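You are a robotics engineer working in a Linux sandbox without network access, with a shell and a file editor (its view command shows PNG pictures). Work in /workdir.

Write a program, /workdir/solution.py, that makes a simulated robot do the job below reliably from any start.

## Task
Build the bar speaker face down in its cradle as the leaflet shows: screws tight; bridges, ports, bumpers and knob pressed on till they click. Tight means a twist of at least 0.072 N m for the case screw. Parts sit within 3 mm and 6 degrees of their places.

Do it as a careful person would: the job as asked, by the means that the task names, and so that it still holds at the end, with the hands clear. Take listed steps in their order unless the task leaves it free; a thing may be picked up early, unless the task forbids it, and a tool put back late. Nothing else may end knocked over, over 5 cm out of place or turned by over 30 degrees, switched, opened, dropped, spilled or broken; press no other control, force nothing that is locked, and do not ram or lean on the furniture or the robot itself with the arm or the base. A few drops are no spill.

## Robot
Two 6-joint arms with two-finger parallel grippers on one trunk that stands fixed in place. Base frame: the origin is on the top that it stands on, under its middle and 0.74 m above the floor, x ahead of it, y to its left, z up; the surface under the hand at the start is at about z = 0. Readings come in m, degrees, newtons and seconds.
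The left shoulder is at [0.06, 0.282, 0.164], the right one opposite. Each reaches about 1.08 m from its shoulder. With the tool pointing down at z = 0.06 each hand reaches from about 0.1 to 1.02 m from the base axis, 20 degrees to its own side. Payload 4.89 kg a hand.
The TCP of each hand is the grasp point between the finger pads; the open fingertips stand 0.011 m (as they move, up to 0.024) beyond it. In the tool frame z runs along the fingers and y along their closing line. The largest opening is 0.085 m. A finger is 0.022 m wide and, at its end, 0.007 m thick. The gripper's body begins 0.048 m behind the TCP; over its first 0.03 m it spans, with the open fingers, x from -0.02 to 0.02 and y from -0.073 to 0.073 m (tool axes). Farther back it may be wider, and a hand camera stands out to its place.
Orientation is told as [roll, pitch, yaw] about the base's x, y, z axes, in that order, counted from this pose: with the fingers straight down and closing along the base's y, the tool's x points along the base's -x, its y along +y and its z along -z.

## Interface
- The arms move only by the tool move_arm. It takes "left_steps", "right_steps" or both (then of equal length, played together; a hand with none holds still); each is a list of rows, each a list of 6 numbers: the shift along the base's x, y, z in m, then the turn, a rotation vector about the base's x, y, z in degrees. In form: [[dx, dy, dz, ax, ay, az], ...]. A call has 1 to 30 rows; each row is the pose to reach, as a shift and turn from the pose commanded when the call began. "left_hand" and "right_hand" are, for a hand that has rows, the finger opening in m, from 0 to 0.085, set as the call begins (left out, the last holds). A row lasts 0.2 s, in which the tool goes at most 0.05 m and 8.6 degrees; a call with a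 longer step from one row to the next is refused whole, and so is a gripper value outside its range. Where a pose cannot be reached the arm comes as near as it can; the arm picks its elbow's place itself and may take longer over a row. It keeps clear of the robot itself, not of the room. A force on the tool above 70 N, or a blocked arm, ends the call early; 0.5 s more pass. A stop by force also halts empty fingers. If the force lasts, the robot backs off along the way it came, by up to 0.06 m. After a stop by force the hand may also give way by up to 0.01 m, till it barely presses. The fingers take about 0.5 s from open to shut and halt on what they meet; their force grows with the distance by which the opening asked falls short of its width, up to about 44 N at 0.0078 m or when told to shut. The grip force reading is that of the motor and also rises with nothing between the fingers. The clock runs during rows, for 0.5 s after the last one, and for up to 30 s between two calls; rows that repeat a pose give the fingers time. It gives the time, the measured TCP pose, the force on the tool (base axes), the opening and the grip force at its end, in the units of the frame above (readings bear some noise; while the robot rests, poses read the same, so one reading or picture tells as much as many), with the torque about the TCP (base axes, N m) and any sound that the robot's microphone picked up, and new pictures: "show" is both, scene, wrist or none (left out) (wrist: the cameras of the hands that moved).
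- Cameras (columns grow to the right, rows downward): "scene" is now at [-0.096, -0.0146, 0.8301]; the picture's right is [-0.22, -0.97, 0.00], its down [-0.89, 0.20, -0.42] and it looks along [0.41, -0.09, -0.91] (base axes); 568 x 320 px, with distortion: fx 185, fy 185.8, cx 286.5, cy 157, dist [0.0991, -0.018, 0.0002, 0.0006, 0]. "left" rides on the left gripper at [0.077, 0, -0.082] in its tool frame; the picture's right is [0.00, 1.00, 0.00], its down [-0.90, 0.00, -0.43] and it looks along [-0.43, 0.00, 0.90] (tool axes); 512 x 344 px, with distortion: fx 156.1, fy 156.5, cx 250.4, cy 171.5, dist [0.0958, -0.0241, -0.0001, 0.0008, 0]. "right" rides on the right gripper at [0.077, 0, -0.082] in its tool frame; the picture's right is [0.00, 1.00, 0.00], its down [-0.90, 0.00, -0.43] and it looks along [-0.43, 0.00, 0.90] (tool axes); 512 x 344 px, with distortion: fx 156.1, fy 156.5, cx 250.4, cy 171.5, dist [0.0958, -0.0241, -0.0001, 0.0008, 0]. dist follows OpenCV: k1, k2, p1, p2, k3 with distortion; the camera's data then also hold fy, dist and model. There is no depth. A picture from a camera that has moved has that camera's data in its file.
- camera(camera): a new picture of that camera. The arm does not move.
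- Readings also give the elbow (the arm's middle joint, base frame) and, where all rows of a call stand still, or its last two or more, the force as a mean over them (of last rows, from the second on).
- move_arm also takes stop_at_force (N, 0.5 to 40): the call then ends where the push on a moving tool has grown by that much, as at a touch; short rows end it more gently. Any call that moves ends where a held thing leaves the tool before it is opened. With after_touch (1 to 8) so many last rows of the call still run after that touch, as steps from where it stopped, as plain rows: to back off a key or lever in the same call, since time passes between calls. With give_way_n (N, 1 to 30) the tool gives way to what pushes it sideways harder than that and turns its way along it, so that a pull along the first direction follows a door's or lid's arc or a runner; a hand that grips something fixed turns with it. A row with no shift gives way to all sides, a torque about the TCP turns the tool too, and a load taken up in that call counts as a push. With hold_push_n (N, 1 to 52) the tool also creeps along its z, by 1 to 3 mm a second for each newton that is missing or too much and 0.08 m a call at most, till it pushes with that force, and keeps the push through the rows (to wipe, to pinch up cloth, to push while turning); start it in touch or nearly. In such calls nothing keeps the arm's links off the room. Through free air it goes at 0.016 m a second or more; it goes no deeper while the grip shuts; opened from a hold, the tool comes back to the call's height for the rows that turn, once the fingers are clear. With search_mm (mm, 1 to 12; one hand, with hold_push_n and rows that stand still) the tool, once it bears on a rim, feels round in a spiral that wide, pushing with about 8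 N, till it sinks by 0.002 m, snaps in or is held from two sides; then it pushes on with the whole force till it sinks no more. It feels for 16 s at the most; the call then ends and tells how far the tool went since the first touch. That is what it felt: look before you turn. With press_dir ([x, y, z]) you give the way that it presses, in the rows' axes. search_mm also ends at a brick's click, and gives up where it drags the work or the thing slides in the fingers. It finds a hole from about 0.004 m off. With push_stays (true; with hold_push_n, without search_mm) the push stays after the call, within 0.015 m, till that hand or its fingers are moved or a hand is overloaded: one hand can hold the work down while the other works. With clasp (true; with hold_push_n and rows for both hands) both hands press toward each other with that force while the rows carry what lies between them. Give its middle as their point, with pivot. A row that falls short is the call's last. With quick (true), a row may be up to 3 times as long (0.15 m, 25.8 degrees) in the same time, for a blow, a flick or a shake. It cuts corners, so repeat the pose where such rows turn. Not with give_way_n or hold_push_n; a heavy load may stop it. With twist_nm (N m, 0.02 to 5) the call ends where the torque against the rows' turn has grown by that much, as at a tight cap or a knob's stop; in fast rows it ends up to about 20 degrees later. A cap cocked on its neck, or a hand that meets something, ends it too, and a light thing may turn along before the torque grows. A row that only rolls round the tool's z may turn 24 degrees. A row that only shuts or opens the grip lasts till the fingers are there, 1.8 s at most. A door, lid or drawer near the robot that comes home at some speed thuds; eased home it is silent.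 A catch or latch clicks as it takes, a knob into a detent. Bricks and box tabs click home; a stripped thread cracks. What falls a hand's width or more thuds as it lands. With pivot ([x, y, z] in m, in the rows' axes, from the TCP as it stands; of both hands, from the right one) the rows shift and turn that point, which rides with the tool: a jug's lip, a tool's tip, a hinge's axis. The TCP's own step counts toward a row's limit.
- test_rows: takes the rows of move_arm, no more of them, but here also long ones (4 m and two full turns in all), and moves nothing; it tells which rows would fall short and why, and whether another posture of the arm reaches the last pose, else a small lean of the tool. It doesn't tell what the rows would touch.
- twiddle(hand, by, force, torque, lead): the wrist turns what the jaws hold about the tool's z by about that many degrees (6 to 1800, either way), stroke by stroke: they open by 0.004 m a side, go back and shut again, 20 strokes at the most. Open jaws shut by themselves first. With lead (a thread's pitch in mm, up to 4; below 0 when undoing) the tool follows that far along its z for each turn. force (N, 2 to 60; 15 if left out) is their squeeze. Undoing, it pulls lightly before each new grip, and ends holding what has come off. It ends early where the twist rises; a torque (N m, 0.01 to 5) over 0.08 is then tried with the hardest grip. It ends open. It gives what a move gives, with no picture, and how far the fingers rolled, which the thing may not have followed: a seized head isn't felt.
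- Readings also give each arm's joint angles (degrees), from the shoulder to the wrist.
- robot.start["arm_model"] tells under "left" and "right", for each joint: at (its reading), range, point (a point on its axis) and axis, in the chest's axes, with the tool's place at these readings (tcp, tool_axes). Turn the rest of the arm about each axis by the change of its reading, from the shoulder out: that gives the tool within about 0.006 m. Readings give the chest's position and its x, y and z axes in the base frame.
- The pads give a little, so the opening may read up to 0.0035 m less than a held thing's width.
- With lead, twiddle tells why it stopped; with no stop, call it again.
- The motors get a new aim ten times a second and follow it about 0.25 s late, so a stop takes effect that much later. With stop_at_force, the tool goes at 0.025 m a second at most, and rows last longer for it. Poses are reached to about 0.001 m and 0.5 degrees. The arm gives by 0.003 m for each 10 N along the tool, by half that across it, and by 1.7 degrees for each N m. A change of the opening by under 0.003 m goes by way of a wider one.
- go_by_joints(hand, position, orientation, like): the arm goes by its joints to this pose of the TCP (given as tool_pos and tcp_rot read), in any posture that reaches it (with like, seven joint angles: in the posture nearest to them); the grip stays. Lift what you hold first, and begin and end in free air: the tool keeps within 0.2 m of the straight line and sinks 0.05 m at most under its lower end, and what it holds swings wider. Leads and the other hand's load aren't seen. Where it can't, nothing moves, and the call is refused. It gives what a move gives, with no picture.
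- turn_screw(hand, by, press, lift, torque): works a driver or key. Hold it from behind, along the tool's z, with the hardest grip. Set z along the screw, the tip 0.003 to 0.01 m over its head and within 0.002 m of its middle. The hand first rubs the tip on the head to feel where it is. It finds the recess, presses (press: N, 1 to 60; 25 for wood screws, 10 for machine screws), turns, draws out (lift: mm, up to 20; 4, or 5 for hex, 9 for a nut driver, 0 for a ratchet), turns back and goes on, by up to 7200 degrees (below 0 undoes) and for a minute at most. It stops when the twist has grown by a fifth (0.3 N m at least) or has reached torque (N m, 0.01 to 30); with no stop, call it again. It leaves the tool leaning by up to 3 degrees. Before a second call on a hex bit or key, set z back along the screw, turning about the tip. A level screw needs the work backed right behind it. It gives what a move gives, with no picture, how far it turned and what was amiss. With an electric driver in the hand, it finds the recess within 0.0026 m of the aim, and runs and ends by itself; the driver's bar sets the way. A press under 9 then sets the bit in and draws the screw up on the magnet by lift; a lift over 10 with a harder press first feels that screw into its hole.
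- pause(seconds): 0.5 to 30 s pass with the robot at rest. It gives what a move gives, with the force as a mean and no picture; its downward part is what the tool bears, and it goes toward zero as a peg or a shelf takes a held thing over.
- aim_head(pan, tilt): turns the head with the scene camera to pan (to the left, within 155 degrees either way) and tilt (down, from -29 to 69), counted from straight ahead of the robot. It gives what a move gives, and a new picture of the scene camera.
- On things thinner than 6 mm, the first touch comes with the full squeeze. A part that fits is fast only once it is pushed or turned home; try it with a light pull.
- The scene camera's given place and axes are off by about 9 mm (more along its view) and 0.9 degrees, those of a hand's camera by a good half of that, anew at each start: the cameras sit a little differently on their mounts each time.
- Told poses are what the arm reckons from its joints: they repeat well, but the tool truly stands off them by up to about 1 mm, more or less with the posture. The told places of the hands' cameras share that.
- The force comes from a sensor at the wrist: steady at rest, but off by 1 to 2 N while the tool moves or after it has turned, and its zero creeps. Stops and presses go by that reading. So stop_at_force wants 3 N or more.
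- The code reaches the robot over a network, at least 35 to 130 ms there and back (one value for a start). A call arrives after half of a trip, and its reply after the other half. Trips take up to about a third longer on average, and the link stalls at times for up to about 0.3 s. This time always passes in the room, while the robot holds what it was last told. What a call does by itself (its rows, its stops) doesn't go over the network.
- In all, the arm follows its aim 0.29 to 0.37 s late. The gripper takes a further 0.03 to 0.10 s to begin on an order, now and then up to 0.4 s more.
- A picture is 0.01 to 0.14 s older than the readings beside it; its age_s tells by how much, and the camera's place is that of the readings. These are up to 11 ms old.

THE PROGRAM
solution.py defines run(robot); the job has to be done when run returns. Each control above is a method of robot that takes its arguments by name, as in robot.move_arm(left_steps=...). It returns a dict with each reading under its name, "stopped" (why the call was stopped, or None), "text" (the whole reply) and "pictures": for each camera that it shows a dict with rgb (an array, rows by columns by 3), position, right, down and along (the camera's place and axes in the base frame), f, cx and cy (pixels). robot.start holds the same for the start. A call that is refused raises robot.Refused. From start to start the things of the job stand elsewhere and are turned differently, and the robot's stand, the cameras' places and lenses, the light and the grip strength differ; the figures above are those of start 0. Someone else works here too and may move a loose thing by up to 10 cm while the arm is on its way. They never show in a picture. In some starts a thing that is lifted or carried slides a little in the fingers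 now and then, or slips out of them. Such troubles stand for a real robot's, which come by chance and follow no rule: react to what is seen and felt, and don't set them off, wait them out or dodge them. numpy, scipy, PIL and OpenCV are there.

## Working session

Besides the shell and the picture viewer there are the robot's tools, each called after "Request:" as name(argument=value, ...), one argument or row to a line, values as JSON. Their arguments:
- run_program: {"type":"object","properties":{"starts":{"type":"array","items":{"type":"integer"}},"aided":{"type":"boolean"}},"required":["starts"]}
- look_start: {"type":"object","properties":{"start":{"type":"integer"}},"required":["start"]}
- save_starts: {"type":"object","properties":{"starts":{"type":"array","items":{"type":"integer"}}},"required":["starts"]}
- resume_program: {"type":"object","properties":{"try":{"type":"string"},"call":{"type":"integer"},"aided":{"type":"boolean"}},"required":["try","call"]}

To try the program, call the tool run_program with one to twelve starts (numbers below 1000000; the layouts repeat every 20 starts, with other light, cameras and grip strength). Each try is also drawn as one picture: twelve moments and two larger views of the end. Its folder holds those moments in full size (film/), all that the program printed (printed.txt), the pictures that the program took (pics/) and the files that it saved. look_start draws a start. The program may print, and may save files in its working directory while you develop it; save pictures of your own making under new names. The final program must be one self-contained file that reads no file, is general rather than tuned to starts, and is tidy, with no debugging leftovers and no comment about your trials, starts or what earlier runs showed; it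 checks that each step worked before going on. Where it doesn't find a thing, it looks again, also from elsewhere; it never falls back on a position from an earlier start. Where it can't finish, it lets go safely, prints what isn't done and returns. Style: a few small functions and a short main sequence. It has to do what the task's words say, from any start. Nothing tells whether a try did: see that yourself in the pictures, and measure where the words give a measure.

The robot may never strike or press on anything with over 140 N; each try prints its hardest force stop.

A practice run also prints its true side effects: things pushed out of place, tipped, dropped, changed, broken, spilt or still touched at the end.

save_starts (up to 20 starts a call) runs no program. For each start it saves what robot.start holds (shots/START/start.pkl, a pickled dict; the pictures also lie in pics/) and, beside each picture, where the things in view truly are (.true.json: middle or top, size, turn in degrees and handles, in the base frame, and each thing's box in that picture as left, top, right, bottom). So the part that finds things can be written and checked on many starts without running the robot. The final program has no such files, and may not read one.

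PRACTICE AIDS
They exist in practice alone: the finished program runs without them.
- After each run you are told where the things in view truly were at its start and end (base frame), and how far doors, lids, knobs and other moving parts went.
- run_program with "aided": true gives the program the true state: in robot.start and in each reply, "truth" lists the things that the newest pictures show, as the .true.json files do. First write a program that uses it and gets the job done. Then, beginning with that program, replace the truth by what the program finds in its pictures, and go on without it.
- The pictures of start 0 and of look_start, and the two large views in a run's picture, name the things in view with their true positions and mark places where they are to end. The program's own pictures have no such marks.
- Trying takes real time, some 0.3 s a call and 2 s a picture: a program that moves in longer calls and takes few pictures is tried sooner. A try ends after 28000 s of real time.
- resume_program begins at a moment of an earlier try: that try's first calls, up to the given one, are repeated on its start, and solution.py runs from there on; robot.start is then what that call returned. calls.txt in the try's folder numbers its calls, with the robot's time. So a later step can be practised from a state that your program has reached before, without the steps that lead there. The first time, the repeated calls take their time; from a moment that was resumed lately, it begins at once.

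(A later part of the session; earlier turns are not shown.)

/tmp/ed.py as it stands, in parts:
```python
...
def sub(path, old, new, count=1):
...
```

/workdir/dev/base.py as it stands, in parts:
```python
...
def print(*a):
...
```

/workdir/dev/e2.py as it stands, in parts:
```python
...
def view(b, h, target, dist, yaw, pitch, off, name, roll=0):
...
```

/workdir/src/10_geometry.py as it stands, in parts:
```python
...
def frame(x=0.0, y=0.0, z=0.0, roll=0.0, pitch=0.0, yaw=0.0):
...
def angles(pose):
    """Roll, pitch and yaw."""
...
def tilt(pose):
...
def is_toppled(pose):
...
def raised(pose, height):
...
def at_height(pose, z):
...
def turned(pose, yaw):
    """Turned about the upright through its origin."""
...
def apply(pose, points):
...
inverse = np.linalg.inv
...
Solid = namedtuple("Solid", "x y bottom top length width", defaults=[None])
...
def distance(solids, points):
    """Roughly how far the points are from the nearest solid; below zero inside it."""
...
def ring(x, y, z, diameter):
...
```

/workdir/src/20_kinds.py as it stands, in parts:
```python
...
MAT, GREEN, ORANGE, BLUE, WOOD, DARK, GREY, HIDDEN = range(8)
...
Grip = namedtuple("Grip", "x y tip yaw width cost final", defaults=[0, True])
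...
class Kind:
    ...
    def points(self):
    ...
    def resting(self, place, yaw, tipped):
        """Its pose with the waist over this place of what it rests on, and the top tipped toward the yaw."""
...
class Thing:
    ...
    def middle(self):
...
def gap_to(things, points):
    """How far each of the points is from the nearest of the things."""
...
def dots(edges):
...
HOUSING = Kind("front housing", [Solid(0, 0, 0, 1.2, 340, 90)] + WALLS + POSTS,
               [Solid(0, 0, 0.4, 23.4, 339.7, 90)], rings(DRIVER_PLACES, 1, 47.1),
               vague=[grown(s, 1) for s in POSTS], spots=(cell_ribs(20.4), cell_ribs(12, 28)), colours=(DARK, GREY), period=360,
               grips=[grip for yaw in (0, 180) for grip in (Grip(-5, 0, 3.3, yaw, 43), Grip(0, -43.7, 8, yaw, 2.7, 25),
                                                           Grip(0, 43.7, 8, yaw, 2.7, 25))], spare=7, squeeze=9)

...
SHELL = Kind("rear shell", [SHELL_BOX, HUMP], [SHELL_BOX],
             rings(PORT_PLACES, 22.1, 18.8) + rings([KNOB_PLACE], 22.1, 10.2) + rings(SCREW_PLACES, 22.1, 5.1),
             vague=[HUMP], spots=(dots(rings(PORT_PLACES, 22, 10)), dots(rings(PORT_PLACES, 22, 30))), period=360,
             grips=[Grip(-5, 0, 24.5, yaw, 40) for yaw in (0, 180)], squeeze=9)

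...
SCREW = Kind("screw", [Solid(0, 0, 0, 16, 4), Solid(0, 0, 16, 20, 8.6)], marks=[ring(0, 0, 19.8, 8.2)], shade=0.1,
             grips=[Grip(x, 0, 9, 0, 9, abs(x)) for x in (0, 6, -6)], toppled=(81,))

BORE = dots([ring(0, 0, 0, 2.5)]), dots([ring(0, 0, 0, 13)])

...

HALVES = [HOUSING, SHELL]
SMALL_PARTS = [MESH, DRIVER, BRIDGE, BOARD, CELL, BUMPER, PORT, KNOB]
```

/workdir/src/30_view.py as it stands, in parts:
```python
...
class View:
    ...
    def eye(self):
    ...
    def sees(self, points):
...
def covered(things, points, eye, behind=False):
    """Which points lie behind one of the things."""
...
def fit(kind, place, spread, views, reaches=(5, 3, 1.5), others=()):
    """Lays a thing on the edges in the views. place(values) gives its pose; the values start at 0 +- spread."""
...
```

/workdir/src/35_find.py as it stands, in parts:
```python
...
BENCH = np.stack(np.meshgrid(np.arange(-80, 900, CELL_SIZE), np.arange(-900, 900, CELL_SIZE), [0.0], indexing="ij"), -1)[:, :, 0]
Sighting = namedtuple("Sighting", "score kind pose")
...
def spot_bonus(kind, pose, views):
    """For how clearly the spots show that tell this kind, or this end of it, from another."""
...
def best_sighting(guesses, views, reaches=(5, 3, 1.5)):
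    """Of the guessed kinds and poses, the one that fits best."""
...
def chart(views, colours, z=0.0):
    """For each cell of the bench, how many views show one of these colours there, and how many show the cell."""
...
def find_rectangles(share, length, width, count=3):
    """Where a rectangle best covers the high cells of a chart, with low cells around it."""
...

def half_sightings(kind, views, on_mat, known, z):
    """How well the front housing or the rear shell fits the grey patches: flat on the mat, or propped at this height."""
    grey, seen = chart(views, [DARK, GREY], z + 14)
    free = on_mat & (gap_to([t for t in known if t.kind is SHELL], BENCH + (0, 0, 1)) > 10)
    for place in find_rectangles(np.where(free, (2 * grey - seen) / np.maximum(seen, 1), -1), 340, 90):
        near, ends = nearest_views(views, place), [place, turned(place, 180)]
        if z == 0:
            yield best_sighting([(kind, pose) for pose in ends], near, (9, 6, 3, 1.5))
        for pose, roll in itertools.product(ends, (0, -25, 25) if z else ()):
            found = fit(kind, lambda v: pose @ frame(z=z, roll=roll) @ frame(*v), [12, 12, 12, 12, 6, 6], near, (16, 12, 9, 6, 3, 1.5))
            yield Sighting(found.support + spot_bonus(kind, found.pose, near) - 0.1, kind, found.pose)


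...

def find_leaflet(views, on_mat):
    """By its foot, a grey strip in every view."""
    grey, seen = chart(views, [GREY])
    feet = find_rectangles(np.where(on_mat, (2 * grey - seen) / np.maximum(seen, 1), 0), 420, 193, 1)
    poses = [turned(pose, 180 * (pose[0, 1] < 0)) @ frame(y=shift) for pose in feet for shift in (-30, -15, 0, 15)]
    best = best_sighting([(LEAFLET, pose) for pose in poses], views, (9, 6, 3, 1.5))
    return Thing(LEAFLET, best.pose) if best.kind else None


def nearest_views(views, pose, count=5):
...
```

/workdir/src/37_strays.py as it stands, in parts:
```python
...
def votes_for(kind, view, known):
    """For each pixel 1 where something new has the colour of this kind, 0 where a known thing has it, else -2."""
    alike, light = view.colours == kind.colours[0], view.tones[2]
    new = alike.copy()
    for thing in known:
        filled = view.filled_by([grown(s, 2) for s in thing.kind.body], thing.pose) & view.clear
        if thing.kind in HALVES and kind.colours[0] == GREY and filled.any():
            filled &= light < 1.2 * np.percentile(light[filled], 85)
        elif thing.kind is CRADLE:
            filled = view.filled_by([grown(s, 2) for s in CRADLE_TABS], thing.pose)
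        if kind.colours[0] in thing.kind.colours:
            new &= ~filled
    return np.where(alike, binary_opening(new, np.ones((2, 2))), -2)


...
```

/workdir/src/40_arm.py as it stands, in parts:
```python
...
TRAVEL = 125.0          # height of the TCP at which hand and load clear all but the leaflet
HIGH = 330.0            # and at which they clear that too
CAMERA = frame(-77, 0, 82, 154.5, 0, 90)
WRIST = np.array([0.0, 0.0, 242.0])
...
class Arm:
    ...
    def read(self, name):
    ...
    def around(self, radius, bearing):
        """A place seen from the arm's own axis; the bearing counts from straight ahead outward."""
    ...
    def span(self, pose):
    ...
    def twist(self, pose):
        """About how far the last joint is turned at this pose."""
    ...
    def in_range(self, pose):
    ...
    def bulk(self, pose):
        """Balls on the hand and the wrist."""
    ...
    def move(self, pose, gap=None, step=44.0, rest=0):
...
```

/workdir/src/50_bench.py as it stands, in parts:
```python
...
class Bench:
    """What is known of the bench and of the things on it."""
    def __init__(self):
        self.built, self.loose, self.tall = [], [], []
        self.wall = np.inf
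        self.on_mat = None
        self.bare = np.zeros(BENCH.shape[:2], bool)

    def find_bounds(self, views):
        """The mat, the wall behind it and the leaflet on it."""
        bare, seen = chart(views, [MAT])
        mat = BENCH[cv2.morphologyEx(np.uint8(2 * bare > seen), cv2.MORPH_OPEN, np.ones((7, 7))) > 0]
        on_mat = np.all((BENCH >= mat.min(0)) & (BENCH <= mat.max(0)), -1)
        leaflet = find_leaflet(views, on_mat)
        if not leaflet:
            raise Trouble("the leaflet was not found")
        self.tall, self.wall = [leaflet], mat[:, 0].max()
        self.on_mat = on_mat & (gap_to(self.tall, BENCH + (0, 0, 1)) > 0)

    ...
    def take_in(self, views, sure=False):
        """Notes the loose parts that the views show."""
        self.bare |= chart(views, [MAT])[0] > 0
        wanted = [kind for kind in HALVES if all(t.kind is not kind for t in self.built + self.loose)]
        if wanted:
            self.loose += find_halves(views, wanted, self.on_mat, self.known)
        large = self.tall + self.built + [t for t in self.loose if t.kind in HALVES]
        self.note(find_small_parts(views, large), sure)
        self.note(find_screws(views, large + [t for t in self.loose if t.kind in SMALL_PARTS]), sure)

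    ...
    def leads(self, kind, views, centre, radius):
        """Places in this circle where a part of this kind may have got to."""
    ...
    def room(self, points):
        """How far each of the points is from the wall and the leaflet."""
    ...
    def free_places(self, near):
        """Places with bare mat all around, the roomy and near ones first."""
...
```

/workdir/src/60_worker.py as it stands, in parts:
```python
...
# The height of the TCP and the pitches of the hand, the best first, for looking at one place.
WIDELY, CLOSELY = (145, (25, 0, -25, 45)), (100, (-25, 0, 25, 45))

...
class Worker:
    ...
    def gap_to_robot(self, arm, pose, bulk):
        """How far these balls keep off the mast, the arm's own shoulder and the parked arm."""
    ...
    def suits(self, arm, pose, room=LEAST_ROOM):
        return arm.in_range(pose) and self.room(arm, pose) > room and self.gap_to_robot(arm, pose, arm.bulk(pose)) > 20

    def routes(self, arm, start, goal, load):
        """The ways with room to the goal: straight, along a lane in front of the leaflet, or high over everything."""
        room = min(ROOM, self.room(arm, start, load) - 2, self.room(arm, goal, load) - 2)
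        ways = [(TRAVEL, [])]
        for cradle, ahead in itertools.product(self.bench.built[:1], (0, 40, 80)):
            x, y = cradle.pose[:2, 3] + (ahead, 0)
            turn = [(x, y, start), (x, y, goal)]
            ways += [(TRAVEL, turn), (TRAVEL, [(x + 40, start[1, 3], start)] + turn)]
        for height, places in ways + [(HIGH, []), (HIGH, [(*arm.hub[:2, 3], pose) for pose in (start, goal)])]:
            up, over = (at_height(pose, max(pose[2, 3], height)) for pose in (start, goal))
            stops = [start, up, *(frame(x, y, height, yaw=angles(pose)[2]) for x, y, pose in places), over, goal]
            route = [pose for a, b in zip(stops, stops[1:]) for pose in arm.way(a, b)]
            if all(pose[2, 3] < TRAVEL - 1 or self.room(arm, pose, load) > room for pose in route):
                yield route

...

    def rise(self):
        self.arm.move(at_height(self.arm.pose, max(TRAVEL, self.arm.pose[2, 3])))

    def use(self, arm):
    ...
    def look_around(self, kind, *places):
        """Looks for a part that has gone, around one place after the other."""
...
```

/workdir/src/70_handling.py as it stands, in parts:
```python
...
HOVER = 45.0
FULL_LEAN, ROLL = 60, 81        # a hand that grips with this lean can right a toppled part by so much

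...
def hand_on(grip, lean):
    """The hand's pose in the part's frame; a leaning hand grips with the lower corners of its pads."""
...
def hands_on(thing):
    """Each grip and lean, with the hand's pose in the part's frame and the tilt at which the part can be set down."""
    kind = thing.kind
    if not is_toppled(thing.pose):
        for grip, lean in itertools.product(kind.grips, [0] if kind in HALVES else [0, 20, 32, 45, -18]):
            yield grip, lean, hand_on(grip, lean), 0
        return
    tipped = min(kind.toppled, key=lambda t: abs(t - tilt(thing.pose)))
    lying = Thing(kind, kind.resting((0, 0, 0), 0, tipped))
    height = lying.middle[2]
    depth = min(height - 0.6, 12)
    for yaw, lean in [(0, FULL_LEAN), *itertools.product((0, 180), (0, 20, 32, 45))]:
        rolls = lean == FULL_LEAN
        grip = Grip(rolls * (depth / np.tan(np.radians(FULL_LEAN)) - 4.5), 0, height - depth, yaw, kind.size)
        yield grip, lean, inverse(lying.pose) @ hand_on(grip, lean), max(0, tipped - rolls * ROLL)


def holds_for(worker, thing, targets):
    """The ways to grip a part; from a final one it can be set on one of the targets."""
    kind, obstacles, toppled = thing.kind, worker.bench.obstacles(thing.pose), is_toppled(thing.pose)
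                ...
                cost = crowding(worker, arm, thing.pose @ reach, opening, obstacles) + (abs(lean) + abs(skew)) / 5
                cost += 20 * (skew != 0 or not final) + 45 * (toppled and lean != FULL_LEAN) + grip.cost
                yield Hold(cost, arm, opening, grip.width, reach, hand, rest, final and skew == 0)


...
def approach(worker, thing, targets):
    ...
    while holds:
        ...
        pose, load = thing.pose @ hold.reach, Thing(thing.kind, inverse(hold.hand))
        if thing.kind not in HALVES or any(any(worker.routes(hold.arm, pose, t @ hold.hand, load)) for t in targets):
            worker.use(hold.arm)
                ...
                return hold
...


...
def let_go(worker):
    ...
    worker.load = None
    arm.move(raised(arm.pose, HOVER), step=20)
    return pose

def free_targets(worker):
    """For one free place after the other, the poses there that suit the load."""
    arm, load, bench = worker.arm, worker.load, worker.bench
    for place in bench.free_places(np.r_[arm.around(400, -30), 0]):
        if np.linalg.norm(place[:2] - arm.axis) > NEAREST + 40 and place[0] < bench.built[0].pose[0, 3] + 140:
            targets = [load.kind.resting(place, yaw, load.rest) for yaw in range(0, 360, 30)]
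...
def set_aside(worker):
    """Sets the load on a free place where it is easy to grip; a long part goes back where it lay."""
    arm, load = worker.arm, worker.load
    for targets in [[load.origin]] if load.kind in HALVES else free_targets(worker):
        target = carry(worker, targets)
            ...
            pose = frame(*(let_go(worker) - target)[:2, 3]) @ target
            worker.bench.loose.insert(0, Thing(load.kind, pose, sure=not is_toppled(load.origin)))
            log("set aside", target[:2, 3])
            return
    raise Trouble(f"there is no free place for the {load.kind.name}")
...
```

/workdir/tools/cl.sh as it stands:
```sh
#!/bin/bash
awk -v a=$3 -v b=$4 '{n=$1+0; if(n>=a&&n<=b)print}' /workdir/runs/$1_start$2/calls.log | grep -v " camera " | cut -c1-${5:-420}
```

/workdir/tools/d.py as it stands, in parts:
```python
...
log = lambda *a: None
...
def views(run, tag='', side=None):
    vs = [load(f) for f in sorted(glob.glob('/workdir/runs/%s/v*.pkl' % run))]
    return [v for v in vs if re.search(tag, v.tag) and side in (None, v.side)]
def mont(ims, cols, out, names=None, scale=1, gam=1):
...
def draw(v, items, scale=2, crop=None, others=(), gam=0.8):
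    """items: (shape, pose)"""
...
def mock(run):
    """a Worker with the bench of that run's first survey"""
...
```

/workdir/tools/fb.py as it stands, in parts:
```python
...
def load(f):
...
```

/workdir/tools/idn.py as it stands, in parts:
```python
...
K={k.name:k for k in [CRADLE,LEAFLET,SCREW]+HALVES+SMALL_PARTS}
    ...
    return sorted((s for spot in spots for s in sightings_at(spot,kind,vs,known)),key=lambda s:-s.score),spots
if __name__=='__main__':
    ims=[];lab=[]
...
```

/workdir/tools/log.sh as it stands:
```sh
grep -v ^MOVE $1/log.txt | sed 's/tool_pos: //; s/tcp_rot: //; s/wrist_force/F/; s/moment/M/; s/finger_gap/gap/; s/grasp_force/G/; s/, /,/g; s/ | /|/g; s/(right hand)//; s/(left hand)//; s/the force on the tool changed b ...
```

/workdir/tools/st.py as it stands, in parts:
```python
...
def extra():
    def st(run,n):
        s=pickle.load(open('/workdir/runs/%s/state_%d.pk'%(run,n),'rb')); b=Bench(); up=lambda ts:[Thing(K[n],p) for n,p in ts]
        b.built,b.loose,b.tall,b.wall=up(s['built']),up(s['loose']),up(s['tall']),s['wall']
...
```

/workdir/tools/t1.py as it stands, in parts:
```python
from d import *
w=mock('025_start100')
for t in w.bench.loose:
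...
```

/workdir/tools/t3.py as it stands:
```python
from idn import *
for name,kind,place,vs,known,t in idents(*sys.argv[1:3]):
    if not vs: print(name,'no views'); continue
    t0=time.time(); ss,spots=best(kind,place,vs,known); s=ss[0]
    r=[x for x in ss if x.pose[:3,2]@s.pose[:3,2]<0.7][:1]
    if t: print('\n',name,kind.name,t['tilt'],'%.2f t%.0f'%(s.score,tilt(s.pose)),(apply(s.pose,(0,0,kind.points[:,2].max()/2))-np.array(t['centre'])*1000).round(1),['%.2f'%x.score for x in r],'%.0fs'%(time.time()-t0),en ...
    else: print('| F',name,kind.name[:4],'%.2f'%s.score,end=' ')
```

```bash
cd /workdir && for s in 116 111; do grep -vE 'seen|calibrated|survey|peck|host|at seat' runs/028_start$s/log.txt | sed 's/array//g; s/  */ /g' | awk '/in hand/ && n++>3 {next} {print}' | cut -c1-130; done
```

```text
[111 154s] half front housing 1.0581082 [444.34 3.6 0. ] [ 0. -0. -88.38]
[111 154s] half rear shell 1.2099841 [ 399.25 -274.55 0. ] [ 0. -0. -0.7]
[111 154s] ===== drop front housing
[113 161s] hold front housing [444. 4.] left cost 8.6 [ -0. -88.] True
[120 169s] gripped 42.9 22.8
[121 169s] in hand (([ 0.6, -0. , -0.7, 0.2, -0. ]), 0.93)
[124 174s] LOST front housing [443.97 3.56] [320.68 39.48 124.7 ] 48.8
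[138 191s] half front housing 1.0283507 [391.28 30.31 11.62] [-15.8 0.08 -89.99]
[139 196s] TRUTH [('front housing', [0.397, 0.031, 0.033], 16, None)]
[139 196s] ===== drop front housing
[141 199s] hold front housing [391. 30.] left cost 8.6 [ 0. -90.] True
[148 208s] gripped 42.9 22.4
[149 208s] in hand (([ 0.2, -1.3, -2.3, 1.5, -0.8]), 0.86)
[152 212s] LOST front housing [390.96 29.99] [359.68 24.98 124.7 ] 48.8
[166 230s] half front housing 0.5175348 [393.26 102.36 35.08] [ 33.93 0.02 -93.51]
[178 252s] half front housing 0.55469686 [379.51 -92.37 34.59] [-28.54 0.01 86.62]
[179 260s] TRUTH [('front housing', [0.401, 0.016, 0.045], 90, None)]
[179 260s] ===== install front housing
[212 284s] half front housing 0.624858 [369.1 51.36 34.82] [-25.31 -0.84 -93.94]
[214 292s] hold front housing [369. 51.] left cost 8.7 [ -1. -94.] True
[227 308s] half front housing 0.5642775 [384.47 -49.52 35.37] [ 35.08 0.03 -93.32]
[227 308s] TROUBLE the front housing is not where it was
[227 308s] ===== install front housing
[261 340s] half front housing 0.632312 [-35.15 263.98 53.37] [ 28.46 -1.17 -88.67]
[270 366s] hold front housing [-35. 264.] right cost 194.3 [ 1. 91.] True
[301 385s] half front housing 0.37283906 [ 32.59 -116.21 -31.93] [-18.29 -7.44 114.48]
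[301 385s] TROUBLE the front housing is not where it was
[301 385s] ===== install front housing
[335 414s] half front housing 0.56666666 [ 708.46 -312.03 67.79] [-13.97 0.07 -90.15]
[372 456s] half front housing 0.6318476 [-35.83 264. 54.47] [-26.96 -0.97 88.9 ]
[381 481s] hold front housing [-36. 264.] right cost 183.2 [-1. 89.] True
[412 502s] half front housing 0.40756908 [ 41.28 -42.76 11.44] [ 18.55 29.93 -81.97]
[412 502s] TROUBLE the front housing is not where it was
[412 502s] GAVE UP the front housing is not where it was
[111 149s] half front housing 1.1312902 [448.39 7.18 0. ] [ 0. -0. -91.17]
[111 149s] half rear shell 1.2359319 [ 318.52 -283.6 0. ] [ 0. -0. 1.32]
[111 149s] ===== drop front housing
[113 157s] hold front housing [448. 7.] left cost 8.6 [ -0. -91.] True
[120 165s] gripped 43.2 31.7
[121 165s] in hand (([ 0.6, -0.1, -0.8, 0.4, -0.4]), 0.93)
[124 170s] LOST front housing [448.24 6.93] [326.66 21.52 124.5 ] 49.7
[138 187s] half front housing 0.9218842 [321.96 24.19 23.31] [ 8.55 2.08 -97.3 ]
[139 195s] TRUTH [('front housing', [0.319, 0.024, 0.045], 8, None)]
[139 195s] ===== drop front housing
[141 198s] hold front housing [322. 24.] left cost 7.8 [ 2. -97.] True
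[148 206s] gripped 42.8 32.5
[149 206s] in hand (([-0.2, -0. , 0.2, -0.1, 0.2]), 0.8)
[152 210s] LOST front housing [322.04 23.53] [289.96 4.32 124.3 ] 49.7
[166 225s] half front housing 0.9068099 [217.52 11.52 14.18] [ 19.34 -0.17 -83.19]
[167 232s] TRUTH [('front housing', [0.21, 0.011, 0.035], 19, None)]
[167 232s] ===== install front housing
[169 236s] hold front housing [218. 12.] left cost 13.5 [ -0. -83.] True
[176 244s] gripped 42.8 31.6
[177 244s] in hand (([ 1.5, 0.1, 0. , 0.2, -0.1]), 0.76)
[182 253s] touch [-0.05 -0.03 -0.83] 0
[188 262s] top 0.2 0
[189 263s] ===== drop rear shell
[195 278s] hold rear shell [ 319. -284.] right cost 1.9 [-0. 1.] True
[202 285s] gripped 40.0 31.1
[203 285s] in hand (([-0.2, 0.1, -0.4, -0.1, 0.2]), 0.95)
[206 291s] LOST rear shell [ 318.79 -283.89] [310.8 -47.1 126.8] 46.4
[220 305s] half rear shell 1.1839216 [313.72 -51.64 35.43] [ -0.04 0.11 -66.34]
[221 311s] TRUTH [('rear shell', [0.313, -0.051, 0.055], 0, None)]
[221 311s] ===== drop rear shell
[223 316s] hold rear shell [314. -52.] right cost 3.8 [ -0. 114.] True
[230 324s] gripped 40.0 31.2
[234 328s] LOST rear shell [313.34 -51.36] [300.9 -5.7 127.3] 46.4
[248 342s] half rear shell 1.1878456 [304.08 -12.33 35.49] [ -0.03 0.17 -86.39]
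[249 347s] TRUTH [('rear shell', [0.304, -0.012, 0.055], 0, None)]
[249 347s] ===== install rear shell
[251 351s] hold rear shell [304. -12.] right cost 3.8 [-0. 94.] True
[258 359s] gripped 40.0 31.3
[264 367s] touch [-0.2 0.75 0.21] 0
[270 376s] top 0.4 0
[271 376s] ===== drop screw
[273 383s] hold screw [ 415. -193.] right cost 3.5 [ -0. -45.] True
[280 391s] gripped 8.8 29.5
[285 395s] LOST screw [ 414.54 -191.9 ] [ 390.5 -169.3 124.6] 14.8
[313 437s] identify screw [ 407. -171. 18.] 4 score 0.64 [ 390. -173. 4.8] tilt 81
[327 457s] TRUE [('case screw', ([ 381., -175., 3.]), 81)]
[327 457s] identify screw [ 376. -172. 18.] 4 score 0.93 [ 375.9 -180.3 4.8] tilt 81
[328 459s] TRUTH [('case screw', [0.381, -0.175, 0.003], 81, None), ('case screw', [0.089, -0.079, 0.01], 0, None), ('case screw',
[328 459s] ===== install screw
[330 463s] hold screw [ 390. -170.] right cost 78.2 [32. 36.] False
[337 471s] gripped 8.8 37.5
[344 484s] set aside [ 391.11 -243.4 ]
[346 491s] hold screw [ 254. -200.] right cost 2.2 [-0. 45.] True
[353 500s] gripped 8.8 29.6
[359 509s] touch [-0.09 -0.46 0.4 ] 0
[368 524s] top -0.4 0
[369 524s] ===== drop screw
[371 529s] hold screw [ 90. -80.] right cost 11.2 [-18. 135.] True
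[378 538s] gripped 8.8 30.3
[383 542s] LOST screw [ 89.26 -78.68] [192.7 -33.1 125. ] 14.8
[412 583s] TRUE [('case screw', ([193., -34., 10.]), 0)]
[412 583s] identify screw [194. -34. 18.] 4 score 1.17 [193.9 -33.6 18. ] tilt 0
[413 586s] TRUTH [('case screw', [0.193, -0.034, 0.01], 0, None), ('case screw', [0.296, -0.174, 0.014], 0, None)]
[413 586s] ===== install screw
[415 590s] hold screw [194. -34.] right cost 2.8 [ 0. 45.] True
[422 598s] gripped 8.8 29.0
[428 606s] touch [ 0.56 -0.17 0.1 ] 0
[437 620s] top -0.6 0
[438 620s] ===== drop screw
[452 638s] identify screw [ 265. -185. 18.] 4 score 0.24 [ 266.7 -175.2 4.8] tilt 81
[464 651s] identify screw [110. -81. 18.] 4 score 0.12 [113.2 -82.4 4.8] tilt 81
[476 667s] TRUE [('case screw', ([ 394., -235., 3.]), 81)]
[476 667s] identify screw [ 391. -219. 18.] 4 score 1.04 [ 398.4 -228.6 4.8] tilt 81
[482 684s] hold screw [ 390. -244.] left cost 19.7 [60. 62.] True
[489 692s] gripped 8.8 37.7
[494 696s] LOST screw [ 390.18 -244.03] [ 352.56 -110.78 124.4 ] 14.4
[520 729s] TRUE [('case screw', ([ 375., -131., 3.]), 81)]
[520 729s] identify screw [ 376. -137. 6.] 4 score 0.88 [ 377. -139.4 4.8] tilt 81
[521 732s] TRUTH [('case screw', [0.375, -0.131, 0.003], 81, None), ('case screw', [0.296, -0.174, 0.014], 0, None), ('case screw'
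[521 732s] ===== install screw
[527 748s] hold screw [ 374. -122.] right cost 73.2 [ 60. -82.] True
[534 756s] gripped 8.8 38.0
[540 766s] touch [-0.44 0.35 -0.1 ] 0
[550 782s] top -0.4 0
[551 783s] ===== drop screw
[565 804s] identify screw [ 409. -440. 18.] 4 score 0.64 [ 412. -449.5 4.8] tilt 81
[579 824s] identify screw [ 439. -455. 18.] 4 score 0.59 [ 412.8 -449.5 4.8] tilt 81
[624 869s] identify screw [ 340. -404. 18.] 4 score 0.47 [ 344.7 -398.8 4.8] tilt 81
[638 889s] identify screw [ 360. -412. 12.] 4 score 0.51 [ 364.3 -409.7 4.8] tilt 81
[652 909s] identify screw [ 437. -453. 18.] 4 score 0.63 [ 411.2 -449.3 4.8] tilt 81
[666 929s] identify screw [ 407. -454. 18.] 4 score 0.65 [ 399. -443.6 18. ] tilt 0
[681 936s] identify screw [ 111. -408. 45.] 2 score 0.42 [ 113.8 -399.3 4.8] tilt 81
[708 946s] identify screw [ -1. -381. 18.] 3 score 0.51 [ 2.5 -375.7 4.8] tilt 81
[765 1006s] identify screw [116. 388. 39.] 3 score 0.43 [ 94.1 381.2 4.8] tilt 81
[789 1016s] identify screw [112. 408. 15.] 3 score 0.28 [107.6 407.3 4.8] tilt 81
[844 1038s] identify screw [ 1. 380. 18.] 3 score 0.42 [-10.2 402.9 4.8] tilt 81
[856 1051s] identify screw [ 97. 478. 18.] 4 score 0.40 [ 91.6 476.3 4.8] tilt 81
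[871 1078s] identify screw [736. 540. 15.] 3 score 0.50 [745.7 530. 4.8] tilt 81
[908 1131s] identify screw [ 364. -420. 18.] 4 score 0.53 [ 366.9 -415.8 4.8] tilt 81
[922 1150s] identify screw [ 409. -443. 18.] 4 score 0.61 [ 418.2 -452.6 4.8] tilt 81
[936 1170s] identify screw [ 439. -458. 18.] 4 score 0.72 [ 450.8 -465.8 4.8] tilt 81
[947 1188s] identify screw [ 740. -340. 12.] 3 score 0.56 [ 745.6 -349.6 4.8] tilt 81
[960 1209s] identify screw [ 736. -368. 15.] 3 score 0.51 [ 744.7 -376.5 4.8] tilt 81
[973 1230s] identify screw [ 740. -440. 12.] 3 score 0.50 [ 745.2 -439.3 4.8] tilt 81
[986 1249s] identify screw [ 740. -468. 12.] 3 score 0.54 [ 745.3 -479.1 4.8] tilt 81
[1001 1266s] identify screw [ 128. -487. 18.] 5 score 0.53 [ 108.5 -469.6 4.8] tilt 81
[1031 1314s] identify screw [740. 264. 12.] 1 score 0.59 [745.4 266.4 4.8] tilt 81
[1041 1336s] identify screw [740. 308. 12.] 2 score 0.42 [745.4 299.3 4.8] tilt 81
[1051 1352s] identify screw [740. 332. 15.] 2 score 0.43 [752.9 333.9 4.8] tilt 81
[1064 1372s] identify screw [740. 360. 12.] 3 score 0.40 [750.9 352.4 4.8] tilt 81
[1077 1392s] identify screw [740. 460. 12.] 3 score 0.46 [744.9 465.8 4.8] tilt 81
[1077 1392s] TROUBLE no screw was found
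[1078 1394s] ===== install screw
[1123 1440s] TRUE [('sound board', ([371., 294., 24.]), 0)]
[1123 1440s] identify screw [357. 292. 23.] 4 score 0.81 [366.1 289.9 4.8] tilt 81
[1139 1465s] identify screw [-8. 36. 9.] 4 score 0.44 [-20.6 28.4 18. ] tilt 0
[1157 1479s] identify screw [120. 388. 45.] 3 score 0.43 [125.3 397.4 4.8] tilt 81
[1172 1485s] identify screw [112. 408. 39.] 2 score 0.30 [111.3 405.2 4.8] tilt 81
[1188 1504s] identify screw [104. 432. 6.] 4 score 0.39 [100.5 443.6 4.8] tilt 81
[1206 1525s] identify screw [ -0. 381. 18.] 3 score 0.40 [-10.2 402.9 4.8] tilt 81
[1218 1538s] identify screw [ 99. 477. 18.] 4 score 0.36 [103.3 475.1 4.8] tilt 81
[1267 1595s] identify screw [ 324. -408. 33.] 4 score 0.47 [ 330.9 -410.3 4.8] tilt 81
[1281 1615s] identify screw [ 356. -415. 15.] 4 score 0.45 [ 339.5 -402.9 4.8] tilt 81
[1295 1634s] identify screw [-20. -40. 6.] 4 score 0.51 [-27.8 -37.3 4.8] tilt 81
[1314 1650s] identify screw [ 99. -400. 24.] 3 score 0.42 [ 98.2 -423.5 4.8] tilt 81
[1371 1650s] TROUBLE the right arm finds no way back
[1371 1650s] ===== install screw
[1372 1662s] TROUBLE the right arm stopped: out of reach
[1372 1662s] ===== install screw
[1373 1663s] TROUBLE the right arm stopped: out of reach
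[1373 1663s] GAVE UP the right arm stopped: out of reach
[1374 1664s] CRASH Traceback (most recent call last):
 File "solution.py", line 1705, in run
 try: insist(worker, install, seat, 3)
 ~~~~~~^^^^^^^^^^^^^^^^^^^^^^^^^^
 File "solution.py", line 1661, in insist
 return _insist(worker, step, seat, *a)
 File "solution.py", line 1584, in insist
 recover(worker)
 ~~~~~~~^^^^^^^^
 File "solution.py", line 1376, in recover
 worker.rise()
 ~~~~~~~~~~~^^
 File "solution.py", line 1082, in rise
 self.arm.move(at_height(self.arm.pose, max(TRAVEL, self.arm.pose[2, 3])))
 ~~~~~~~~~~~~~^^^^^^^^^^^^^^^^^^^^^^^^^^^^^^^^^^^^^^^^^^^^^^^^^^^^^^^^^^^^
 File "solution.py", line 890, in move
 self.follow(self.way(self.pose, pose, step), gap, rest)
 ~~~~~~~~~~~^^^^^^^^^^^^^^^^^^^^^^^^^^^^^^^^^^^^^^^^^^^^
 File "solution.py", line 887, in follow
 raise Trouble(f"the {self.side} arm stopped: {reply['stopped'] or 'out of reach'}")
<run_path>.Trouble: the right arm stopped: out of reach

During handling of the above exception, another exception occurred:

Traceback (most recent call last):
 File "solution.py", line 1709, in run
 recover(worker)
 ~~~~~~~^^^^^^^^
 File "solution.py", line 1376, in recover
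 worker.rise()
 ~~~~~~~~~~~^^
 File "solution.py", line 1082, in rise
 self.arm.move(at_height(self.arm.pose, max(TRAVEL, self.arm.pose[2, 3])))
 ~~~~~~~~~~~~~^^^^^^^^^^^^^^^^^^^^^^^^^^^^^^^^^^^^^^^^^^^^^^^^^^^^^^^^^^^^
 File "solution.py", line 890, in move
 self.follow(self.way(self.pose, pose, step), gap, rest)
 ~~~~~~~~~~~^^^^^^^^^^^^^^^^^^^^^^^^^^^^^^^^^^^^^^^^^^^^
 File "solution.py", line 887, in follow
 raise Trouble(f"the {self.side} arm stopped: {reply['stopped'] or 'out of reach'}")
<run_path>.Trouble: the right arm stopped: out of reach
```

```bash
cd /workdir && tools/cl.sh 028 111 1296 1317 250 | grep -v 'every row\|camera' | sed 's/F\[.*G0..//'; tools/cl.sh 028 111 1372 1372 400; cd tools; cat > t5.py <<'E'
from idn import *
d='/workdir/runs/028_start111'
s=pickle.load(open(d+'/ident_624.pk','rb')); known=[Thing(K[n],p) for n,p in s['known']]
c=np.array([296,-174,22.]); ims=[];lab=[]
vs=[v for v in views('028_start111') if (580<int(v.name[1:])<612 or 872<int(v.name[1:])<896 or 494<int(v.name[1:])<508) and v.sees(c)]
for v in vs:
    ims.append(draw(v,[(SCREW,frame(296,-174,4))],3,(c,24))); lab.append(v.name)
    vt=votes_for(SCREW,v,known); keep=v.rgb; v.rgb=np.dstack([(vt+2)*80.]*3); ims.append(draw(v,[],3,(c,24))); lab.append(str(covered(known,c[None],v.eye))); v.rgb=keep
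mont(ims,10,'a',lab)
E
python t5.py
```

```text
1297 1641.5 r  travel<look_from {'steps': 27, 'hand': 0.085} [0.2214,-0.3835,0.1002]|[0.1,25.4,27.0]|
1300 1643.4 r  travel<look_from {'steps': 5, 'hand': 0.085} [0.1953,-0.3194,0.1004]|[0.0,24.8,27.1]|
1302 1643.4 r test_rows <genexpr><can_follow {'steps': 9} right hand would fall short: row 7,8,9 (row 7: the arm would meet the robot's body; short by 0.012 m and 6.0 degrees; another posture of the arm reaches the last pose)
1304 1649.8 r  travel<look_from {'steps': 27, 'hand': 0.085} [0.098,-0.3094,0.0994]|[0.0,45.1,72.1]|
1306 1649.8 r test_rows <genexpr><can_follow {'steps': 14} right hand would fall short: row 1,2,3,4,5,6,7,8,9,10,11,12,13,14 (row 1: the arm would meet the robot's body; short by 0.019 m and 0.0 degrees; no clear posture reaches the last pose from he
1307 1649.8 r test_rows <genexpr><can_follow {'steps': 18} right hand would fall short: row 1,17,18 (row 1: the arm would meet the robot's body; short by 0.019 m and 0.0 degrees; no clear posture reaches the last pose from here; it does with the tool
1308 1649.8 r test_rows <genexpr><can_follow {'steps': 20} right hand would fall short: row 19,20 (row 19: the arm would meet the robot's body; short by 0.073 m and 7.0 degrees; no clear posture reaches the last pose from here; it does with the tool 
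1309 1649.8 r test_rows <genexpr><can_follow {'steps': 18} right hand would fall short: row 17,18 (row 17: the arm would meet the robot's body; short by 0.07 m and 6.0 degrees; no clear posture reaches the last pose from here; it does with the tool t
1310 1649.8 r test_rows <genexpr><can_follow {'steps': 21} right hand would fall short: row 1,20,21 (row 1: the arm would meet the robot's body; short by 0.019 m and 0.0 degrees; no clear posture reaches the last pose from here; it does with the tool
1311 1649.8 r test_rows <genexpr><can_follow {'steps': 18} right hand would fall short: row 17,18 (row 17: the arm would meet the robot's body; short by 0.056 m and 5.0 degrees; no clear posture reaches the last pose from here; it does with the tool 
1312 1649.8 r test_rows <genexpr><can_follow {'steps': 21} right hand would fall short: row 20,21 (row 20: the arm would meet the robot's body; short by 0.056 m and 5.0 degrees; no clear posture reaches the last pose from here; it does with the tool 
1313 1649.8 r test_rows <genexpr><can_follow {'steps': 24} right hand would fall short: row 1,2,3,4,5,6,7,8,9,10,11,12,13,14,15,16,17,18,19,20,21,22,23,24 (row 1: the arm would meet the robot's body; short by 0.032 m and 0.0 degrees; no clear posture
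1314 1649.8 r test_rows <genexpr><can_follow {'steps': 19} right hand would fall short: row 1,2,3,4,5,6,7,8,9,10,11,12,13,14,15,16,17,18,19 (row 1: the arm would meet the robot's body; short by 0.071 m and 0.0 degrees; no clear posture reaches the la
1315 1649.8 r test_rows <genexpr><can_follow {'steps': 7} right hand would fall short: row 1,2,3,4,5,6,7 (row 1: the arm would meet the robot's body; short by 0.019 m and 0.0 degrees; another posture of the arm reaches the last pose)
1316 1649.8 r test_rows <genexpr><can_follow {'steps': 26} right hand would fall short: row 1 (row 1: the arm would meet the robot's body; short by 0.019 m and 0.0 degrees; another posture of the arm reaches the last pose)
1317 1649.8 r test_rows <genexpr><can_follow {'steps': 16} right hand would fall short: row 1 (row 1: the arm would meet the robot's body; short by 0.019 m and 0.0 degrees; another posture of the arm reaches the last pose)
1372 1661.9 r  rise<recover {'steps': 1} [0.0981,-0.3097,0.1057]|[0.0,45.0,72.0]|F[-2.8,0.8,0.8]|M[0.02,-0.43,0.37]|gap0.0848|G0.1|right hand out of reach,approached as far as the arm can: row 1 (row 1: the arm would meet the robot's body; short by 0.019 m and 0.0 degrees)
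```

View /workdir/v/a.png

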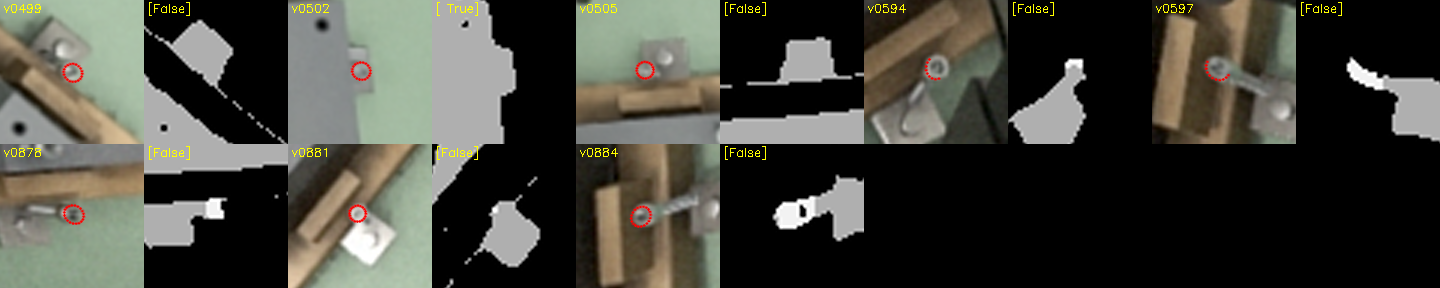

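```bash
cd /workdir && cat > tools/p.py <<'E'
from ed import sub
sub('37_strays.py','''    return np.where(alike, binary_opening(new, np.ones((2, 2))), -2)
''','''    _, labels, sizes, _ = cv2.connectedComponentsWithStats(np.uint8(binary_opening(new, np.ones((2, 2)))))
    lengths = np.hypot(sizes[:, cv2.CC_STAT_WIDTH], sizes[:, cv2.CC_STAT_HEIGHT]) * view.eye[2] / view.focus[0]
    return np.select([~alike, labels == 0, lengths[labels] < 2 * kind.size + 50], [-2, 0, 1], -2)
''')
sub('37_strays.py','''1 where something new has the colour of this kind, 0 where a known thing has it, else -2''','''1 on a new patch that may be of this kind, 0 on a known thing of its colour, else -2''')
sub('20_kinds.py','dots([ring(0, 0, 0, 13)])','dots([ring(0, 0, 0, 10)])')
sub('20_kinds.py','spare=7, squeeze=9)','spare=7, squeeze=9, toppled=(90, -90))')
sub('20_kinds.py','for yaw in (0, 180)], squeeze=9)','for yaw in (0, 180)], squeeze=9, toppled=(90, -90))')
s=open('/workdir/src/35_find.py').read()
s=s[:s.index('def half_sightings')]+'''def half_sightings(kind, views, free, z, tilts):
    """How well the front housing or the rear shell fits the long grey patches at this height."""
    grey, seen = chart(views, [DARK, GREY], z + 14)
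    for place in find_rectangles(np.where(free, (2 * grey - seen) / np.maximum(seen, 1), -1), 340, 45 if 90 in tilts else 90):
        near, ends = nearest_views(views, place), [place, turned(place, 180)]
        if not tilts:
            yield best_sighting([(kind, pose) for pose in ends], near, (9, 6, 3, 1.5))
        for pose, roll in itertools.product(ends, tilts):
            start = pose @ frame(z=z + 12, roll=roll) @ frame(z=-12)
            found = fit(kind, lambda v: start @ frame(*v), [12, 12, 12, 12, 6, 6], near, (16, 12, 9, 6, 3, 1.5))
            yield Sighting(found.support + spot_bonus(kind, found.pose, near) - 0.1, kind, found.pose)


def find_halves(views, kinds, free):
    """Flat on the mat, propped on something or standing on one side."""
    for kind in kinds:
        best = Sighting(0.0, None, None)
        for z, tilts in [(0, ()), *((z, (0, -25, 25)) for z in (15, 35, 55)), (33, kind.toppled)]:
            if best.score < 0.95:
                best = max(best, *half_sightings(kind, views, free, z, tilts), key=lambda s: s.score)
        log("half", kind.name, float(best.score), *([] if best.kind is None else [best.pose[:3, 3], angles(best.pose)]))
        if best.score > 0.72:
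            yield Thing(kind, best.pose)


'''+s[s.index('def find_leaflet'):]
open('/workdir/src/35_find.py','w').write(s)
sub('50_bench.py','''        if wanted:
            self.loose += find_halves(views, wanted, self.on_mat, self.known)
''','''        free = self.on_mat & (gap_to([t for t in self.loose if t.kind is SHELL], BENCH + (0, 0, 1)) > 10)
        for half in find_halves(views, wanted, free):
            self.loose.append(half)
            self.homes.setdefault(half.kind, half.pose)
''')
sub('50_bench.py','''        self.wall = np.inf
''','''        self.homes = {}         # where the front housing and the rear shell first lay
        self.wall = np.inf
''')
sub('50_bench.py','''on_mat & (gap_to(self.tall, BENCH + (0, 0, 1)) > 0)''','''on_mat & (gap_to(self.tall, BENCH + (0, 0, 1)) > 0) & (distance(ROBOT_FEET, BENCH) > 0)''')
sub('20_kinds.py','''
HALVES =''','''ROBOT_FEET = [Solid(-5, 0, -1, 20, 110), Solid(60, -420, -1, 20, 180), Solid(60, 420, -1, 20, 180)]

HALVES =''')
sub('70_handling.py','''    tipped = min(kind.toppled, key=lambda t: abs(t - tilt(thing.pose)))
    lying = Thing(kind, kind.resting((0, 0, 0), 0, tipped))
    height = lying.middle[2]
    depth = min(height - 0.6, 12)
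    for yaw, lean in [(0, FULL_LEAN), *itertools.product((0, 180), (0, 20, 32, 45))]:
        rolls = lean == FULL_LEAN
        grip = Grip(rolls * (depth / np.tan(np.radians(FULL_LEAN)) - 4.5), 0, height - depth, yaw, kind.size)
        yield grip, lean, inverse(lying.pose) @ hand_on(grip, lean), max(0, tipped - rolls * ROLL)
''','''    tipped = max(kind.toppled, key=lambda t: kind.resting((0, 0, 0), 0, t)[2, :3] @ thing.pose[2, :3])
    lying = kind.resting((0, 0, 0), 0, tipped)
    if kind in HALVES:
        x, _, z = apply(lying, (0, 0, 11.5))
        grips = [(Grip(x, 0, z + 28, yaw, 23), 0, tipped / 2) for yaw in (90, -90)]
    else:
        z = apply(lying, kind.waist)[2]
        tip = max(0.6, z - 12)
        grips = [(Grip((z - tip) / np.tan(np.radians(FULL_LEAN)) - 4.5, 0, tip, 0, kind.size), FULL_LEAN, max(0, tipped - ROLL))]
        grips += [(Grip(x, 0, tip, yaw, width, 45 + abs(x)), lean, tipped)
                  for yaw, width in zip(range(0, 360, 90), [kind.size, kind.points[:, 2].max()] * 2)
                  for x in ((0, -6, 6) if yaw % 180 == 0 else [0] * (tipped == 90)) for lean in LEANS]
    for grip, lean, rest in grips:
        yield grip, lean, inverse(lying) @ hand_on(grip, lean), rest
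''')
sub('70_handling.py','else [0, 20, 32, 45, -18])','else LEANS)')
sub('70_handling.py','''FULL_LEAN, ROLL''','''LEANS = [0, 20, 32, 45, -18]
FULL_LEAN, ROLL''')
sub('70_handling.py',' + 45 * (toppled and lean != FULL_LEAN)','')
sub('70_handling.py','''        if thing.kind not in HALVES or any(''','''        if thing.kind not in HALVES or hold.rest or any(''')
sub('70_handling.py','''    arm.move(raised(arm.pose, HOVER), step=20)''','''    arm.move(arm.pose @ frame(z=HOVER), step=20)''')
sub('70_handling.py','''    for place in bench.free_places(np.r_[arm.around(400, -30), 0]):
''','''    if load.kind in HALVES:
        home = bench.homes[load.kind]
        yield [load.kind.resting(home[:3, 3], angles(home)[2] + yaw, load.rest) for yaw in (90, -90)]
        return
    for place in bench.free_places(np.r_[arm.around(400, -30), 0]):
''')
sub('70_handling.py','''the poses there that suit the load."""''','''the poses there that suit the load; a long part goes back where it lay."""''')
sub('70_handling.py','''easy to grip; a long part goes back where it lay."""''','''easy to grip."""''')
sub('70_handling.py','''[[load.origin]] if load.kind in HALVES else free_targets(worker)''','''free_targets(worker)''')
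sub('70_handling.py','''            worker.bench.loose.insert(0, Thing(load.kind, pose, sure=not is_toppled(load.origin)))
            log("set aside", target[:2, 3])
''','''            log("set aside", target[:2, 3], load.rest)
            if is_toppled(load.origin):
                worker.look_around(load.kind, apply(pose, load.kind.waist))
            else:
                worker.bench.loose.insert(0, Thing(load.kind, pose))
''')
sub('60_worker.py','''        return arm.in_range(pose) and self.room(arm, pose) > room and self.gap_to_robot(arm, pose, arm.bulk(pose)) > 20
''','''        return (arm.in_range(pose) and self.room(arm, pose) > room
                and all(self.gap_to_robot(arm, p, arm.bulk(p)) > 20 for p in (pose, at_height(pose, TRAVEL))))
''')
sub('60_worker.py','''        for height, places in ways + [(HIGH, []), (HIGH, [(*arm.hub[:2, 3], pose) for pose in (start, goal)])]:
''','''        ways += [(HIGH, []), (HIGH, [(*arm.hub[:2, 3], pose) for pose in (start, goal)])]
        for height, places in ways + [(LOW, [])] * (load is None):
''')
sub('60_worker.py','pose[2, 3] < TRAVEL - 1 or','pose[2, 3] < min(height, TRAVEL) - 1 or')
sub('60_worker.py','''        self.arm.move(at_height(self.arm.pose, max(TRAVEL, self.arm.pose[2, 3])))
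''','''XXX''')
sub('60_worker.py','''    def rise(self):
XXX
''','')
sub('70_handling.py','''        worker.rise()
        here''','''        here''')
sub('70_handling.py','''    worker.rise()
''','')
sub('40_arm.py','''HIGH = 330.0            # and at which they clear that too
''','''HIGH = 330.0            # at which they clear that too
LOW = 100.0             # and down to which an empty hand may go
''')
sub('60_worker.py','(100, (-25','(LOW, (-25')
E
cd tools; python p.py; sed -i 's/worker.rise()/arm.move(at_height(arm.pose, TRAVEL))/' ../dev/e2[12].py; cat > t6.py <<'E'
from idn import *
import d as D
D.log=print
w=mock('025_start100'); a=w.arms[0]
for z in (100,125): p=frame(98,-309,z,0,45,72); print('gap',w.gap_to_robot(a,p,a.bulk(p)),a.twist(p),np.linalg.norm(a.span(p)))
V=lambda run,a,b:[load(f) for f in sorted(glob.glob('/workdir/runs/%s/v*.pkl'%run)) if a<int(f[-8:-4])<=b]
def st(run,n):
    s=pickle.load(open('/workdir/runs/%s/state_%d.pk'%(run,n),'rb')); b=Bench(); up=lambda ts:[Thing(K[n],p) for n,p in ts]
    b.built,b.loose,b.tall,b.wall=up(s['built']),up(s['loose']),up(s['tall']),s['wall']
    b.on_mat,b.bare=(np.unpackbits(s[k])[:b.bare.size].reshape(b.bare.shape)>0 for k in ('on_mat','bare')); b.on_mat&=distance(ROBOT_FEET,BENCH)>0; return b
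if __name__=='__main__':
  for run,n,rs in (('027_start115',112,[(124,140),(161,194),(194,234)]),('028_start116',179,[(152,166),(166,178),(179,212)])):
    for r in rs:
        b=st(run,n); t0=time.time(); vs=V(run,*r); list(find_halves(vs,[HOUSING],b.on_mat&(gap_to([t for t in b.loose if t.kind is SHELL],BENCH+(0,0,1))>10))); print(len(vs),'%.0fs'%(time.time()-t0))
  b=st('028_start111',1078)
  for r in ((580,612),(872,896)): print(np.round(b.leads(SCREW,V('028_start111',*r),np.zeros(3),np.inf)).tolist())
E
python t6.py; python t3.py '027*' 'knob|bump|port';  python t3.py '02[78]*' 'screw' | sed 's/| F [0-9:]* scre//g'
```

```text
half front housing 1.0678634643554688 [ 426.58 -100.22    0.  ] [  0.    -0.   -91.14]
half rear shell 1.2030844688415527 [ 423.96 -383.01    0.  ] [ 0.   -0.    0.45]
gap 27.68787380025971 28.04808393083684 288.43562439057877
gap 21.7812564911884 28.04808393083684 288.43562439057877
half front housing 0.5553787350654602 [422.04  30.9   45.66] [90.26 -0.05 87.6 ]
4 7s
half front housing 0.5965257883071899 [509.74  75.27  15.18] [118.26   0.89 -91.11]
8 4s
half front housing 0.5938408970832825 [-59.1  211.96  30.92] [ 26.7   -1.6  -88.16]
9 6s
half front housing 1.092605710029602 [379.75  16.68  44.4 ] [89.89  0.07 86.55]
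4 8s
half front housing 1.0988572835922241 [379.88  16.73  44.26] [-89.84  -0.02 -93.42]
4 9s
half front housing 0.6767592430114746 [-60.99 211.99  33.75] [ 24.48   0.23 -90.34]
8 4s
[[289.0, 29.0, 75.0], [296.0, -172.0, 18.0]]
[[296.0, -172.0, 21.0]]

 113:172 knob 180 1.32 t180 [ 0.6  0.3 -0.5] ['0.95'] 2s 
 113:206 knob 180 1.33 t180 [ 0.9  0.4 -0.5] ['0.97'] 2s 
 113:239 port 0 1.22 t0 [0.7 1.9 0. ] ['0.80'] 2s 
 113:281 bumper 180 1.62 t180 [0.4 0.2 0. ] ['1.25'] 2s 
 113:311 bumper 90 1.43 t180 [ 0.7 -0.3 -4. ] ['1.24'] 1s 
 113:339 bumper 0 1.41 t0 [0.1 1.  0. ] ['1.14'] 2s 
 113:680 port 0 1.18 t0 [ 0.7 -0.8 -0. ] ['0.79'] 1s 
 113:724 bumper 65 1.33 t168 [-0.9 -0.5 -0.4] ['1.27'] 4s  0.17  0.32 
 113:424 screw 0 0.09 t81 [-0.4 12.9 -6.5] ['0.08'] 1s 
 113:437 screw 81 0.97 t81 [-0.1  0.4  0.5] ['0.64'] 1s  0.23  0.08  0.30  0.16  0.18  0.00  0.01  0.47  0.18  0.32  0.24 
 113:853 screw 81 1.05 t81 [0.7 0.2 0.5] ['0.73'] 1s 
 113:866 screw 81 1.05 t81 [-0.2  0.3  0.5] ['0.84'] 1s  0.16 
 111:313 screw 81 0.64 t81 [1.3 0.3 0.5] ['0.58'] 1s 
 111:327 screw 81 0.93 t81 [ 1.3 -0.7  0.5] ['0.74'] 1s 
 111:412 screw 0 1.17 t0 [0.9 0.4 0. ] ['0.56'] 1s  0.24  0.12 
 111:476 screw 81 1.04 t81 [ 0.7 -0.6  0.5] ['0.69'] 1s 
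 111:520 screw 81 0.88 t81 [ 0.9 -0.6  0.5] ['0.57'] 1s  0.28  0.24  0.29  0.31  0.25  0.27 111:681 no views
111:690 no views
 0.23  0.19  0.13 111:817 no views
111:826 no views
 0.16  0.40  0.16  0.20  0.27  0.28  0.24  0.22  0.24  0.22  0.17  0.35  0.19  0.16  0.15  0.23  0.81  0.14  0.17  0.09  0.32  0.14  0.36  0.21  0.17  0.23 111:1314 no views
111:1360 no views
```

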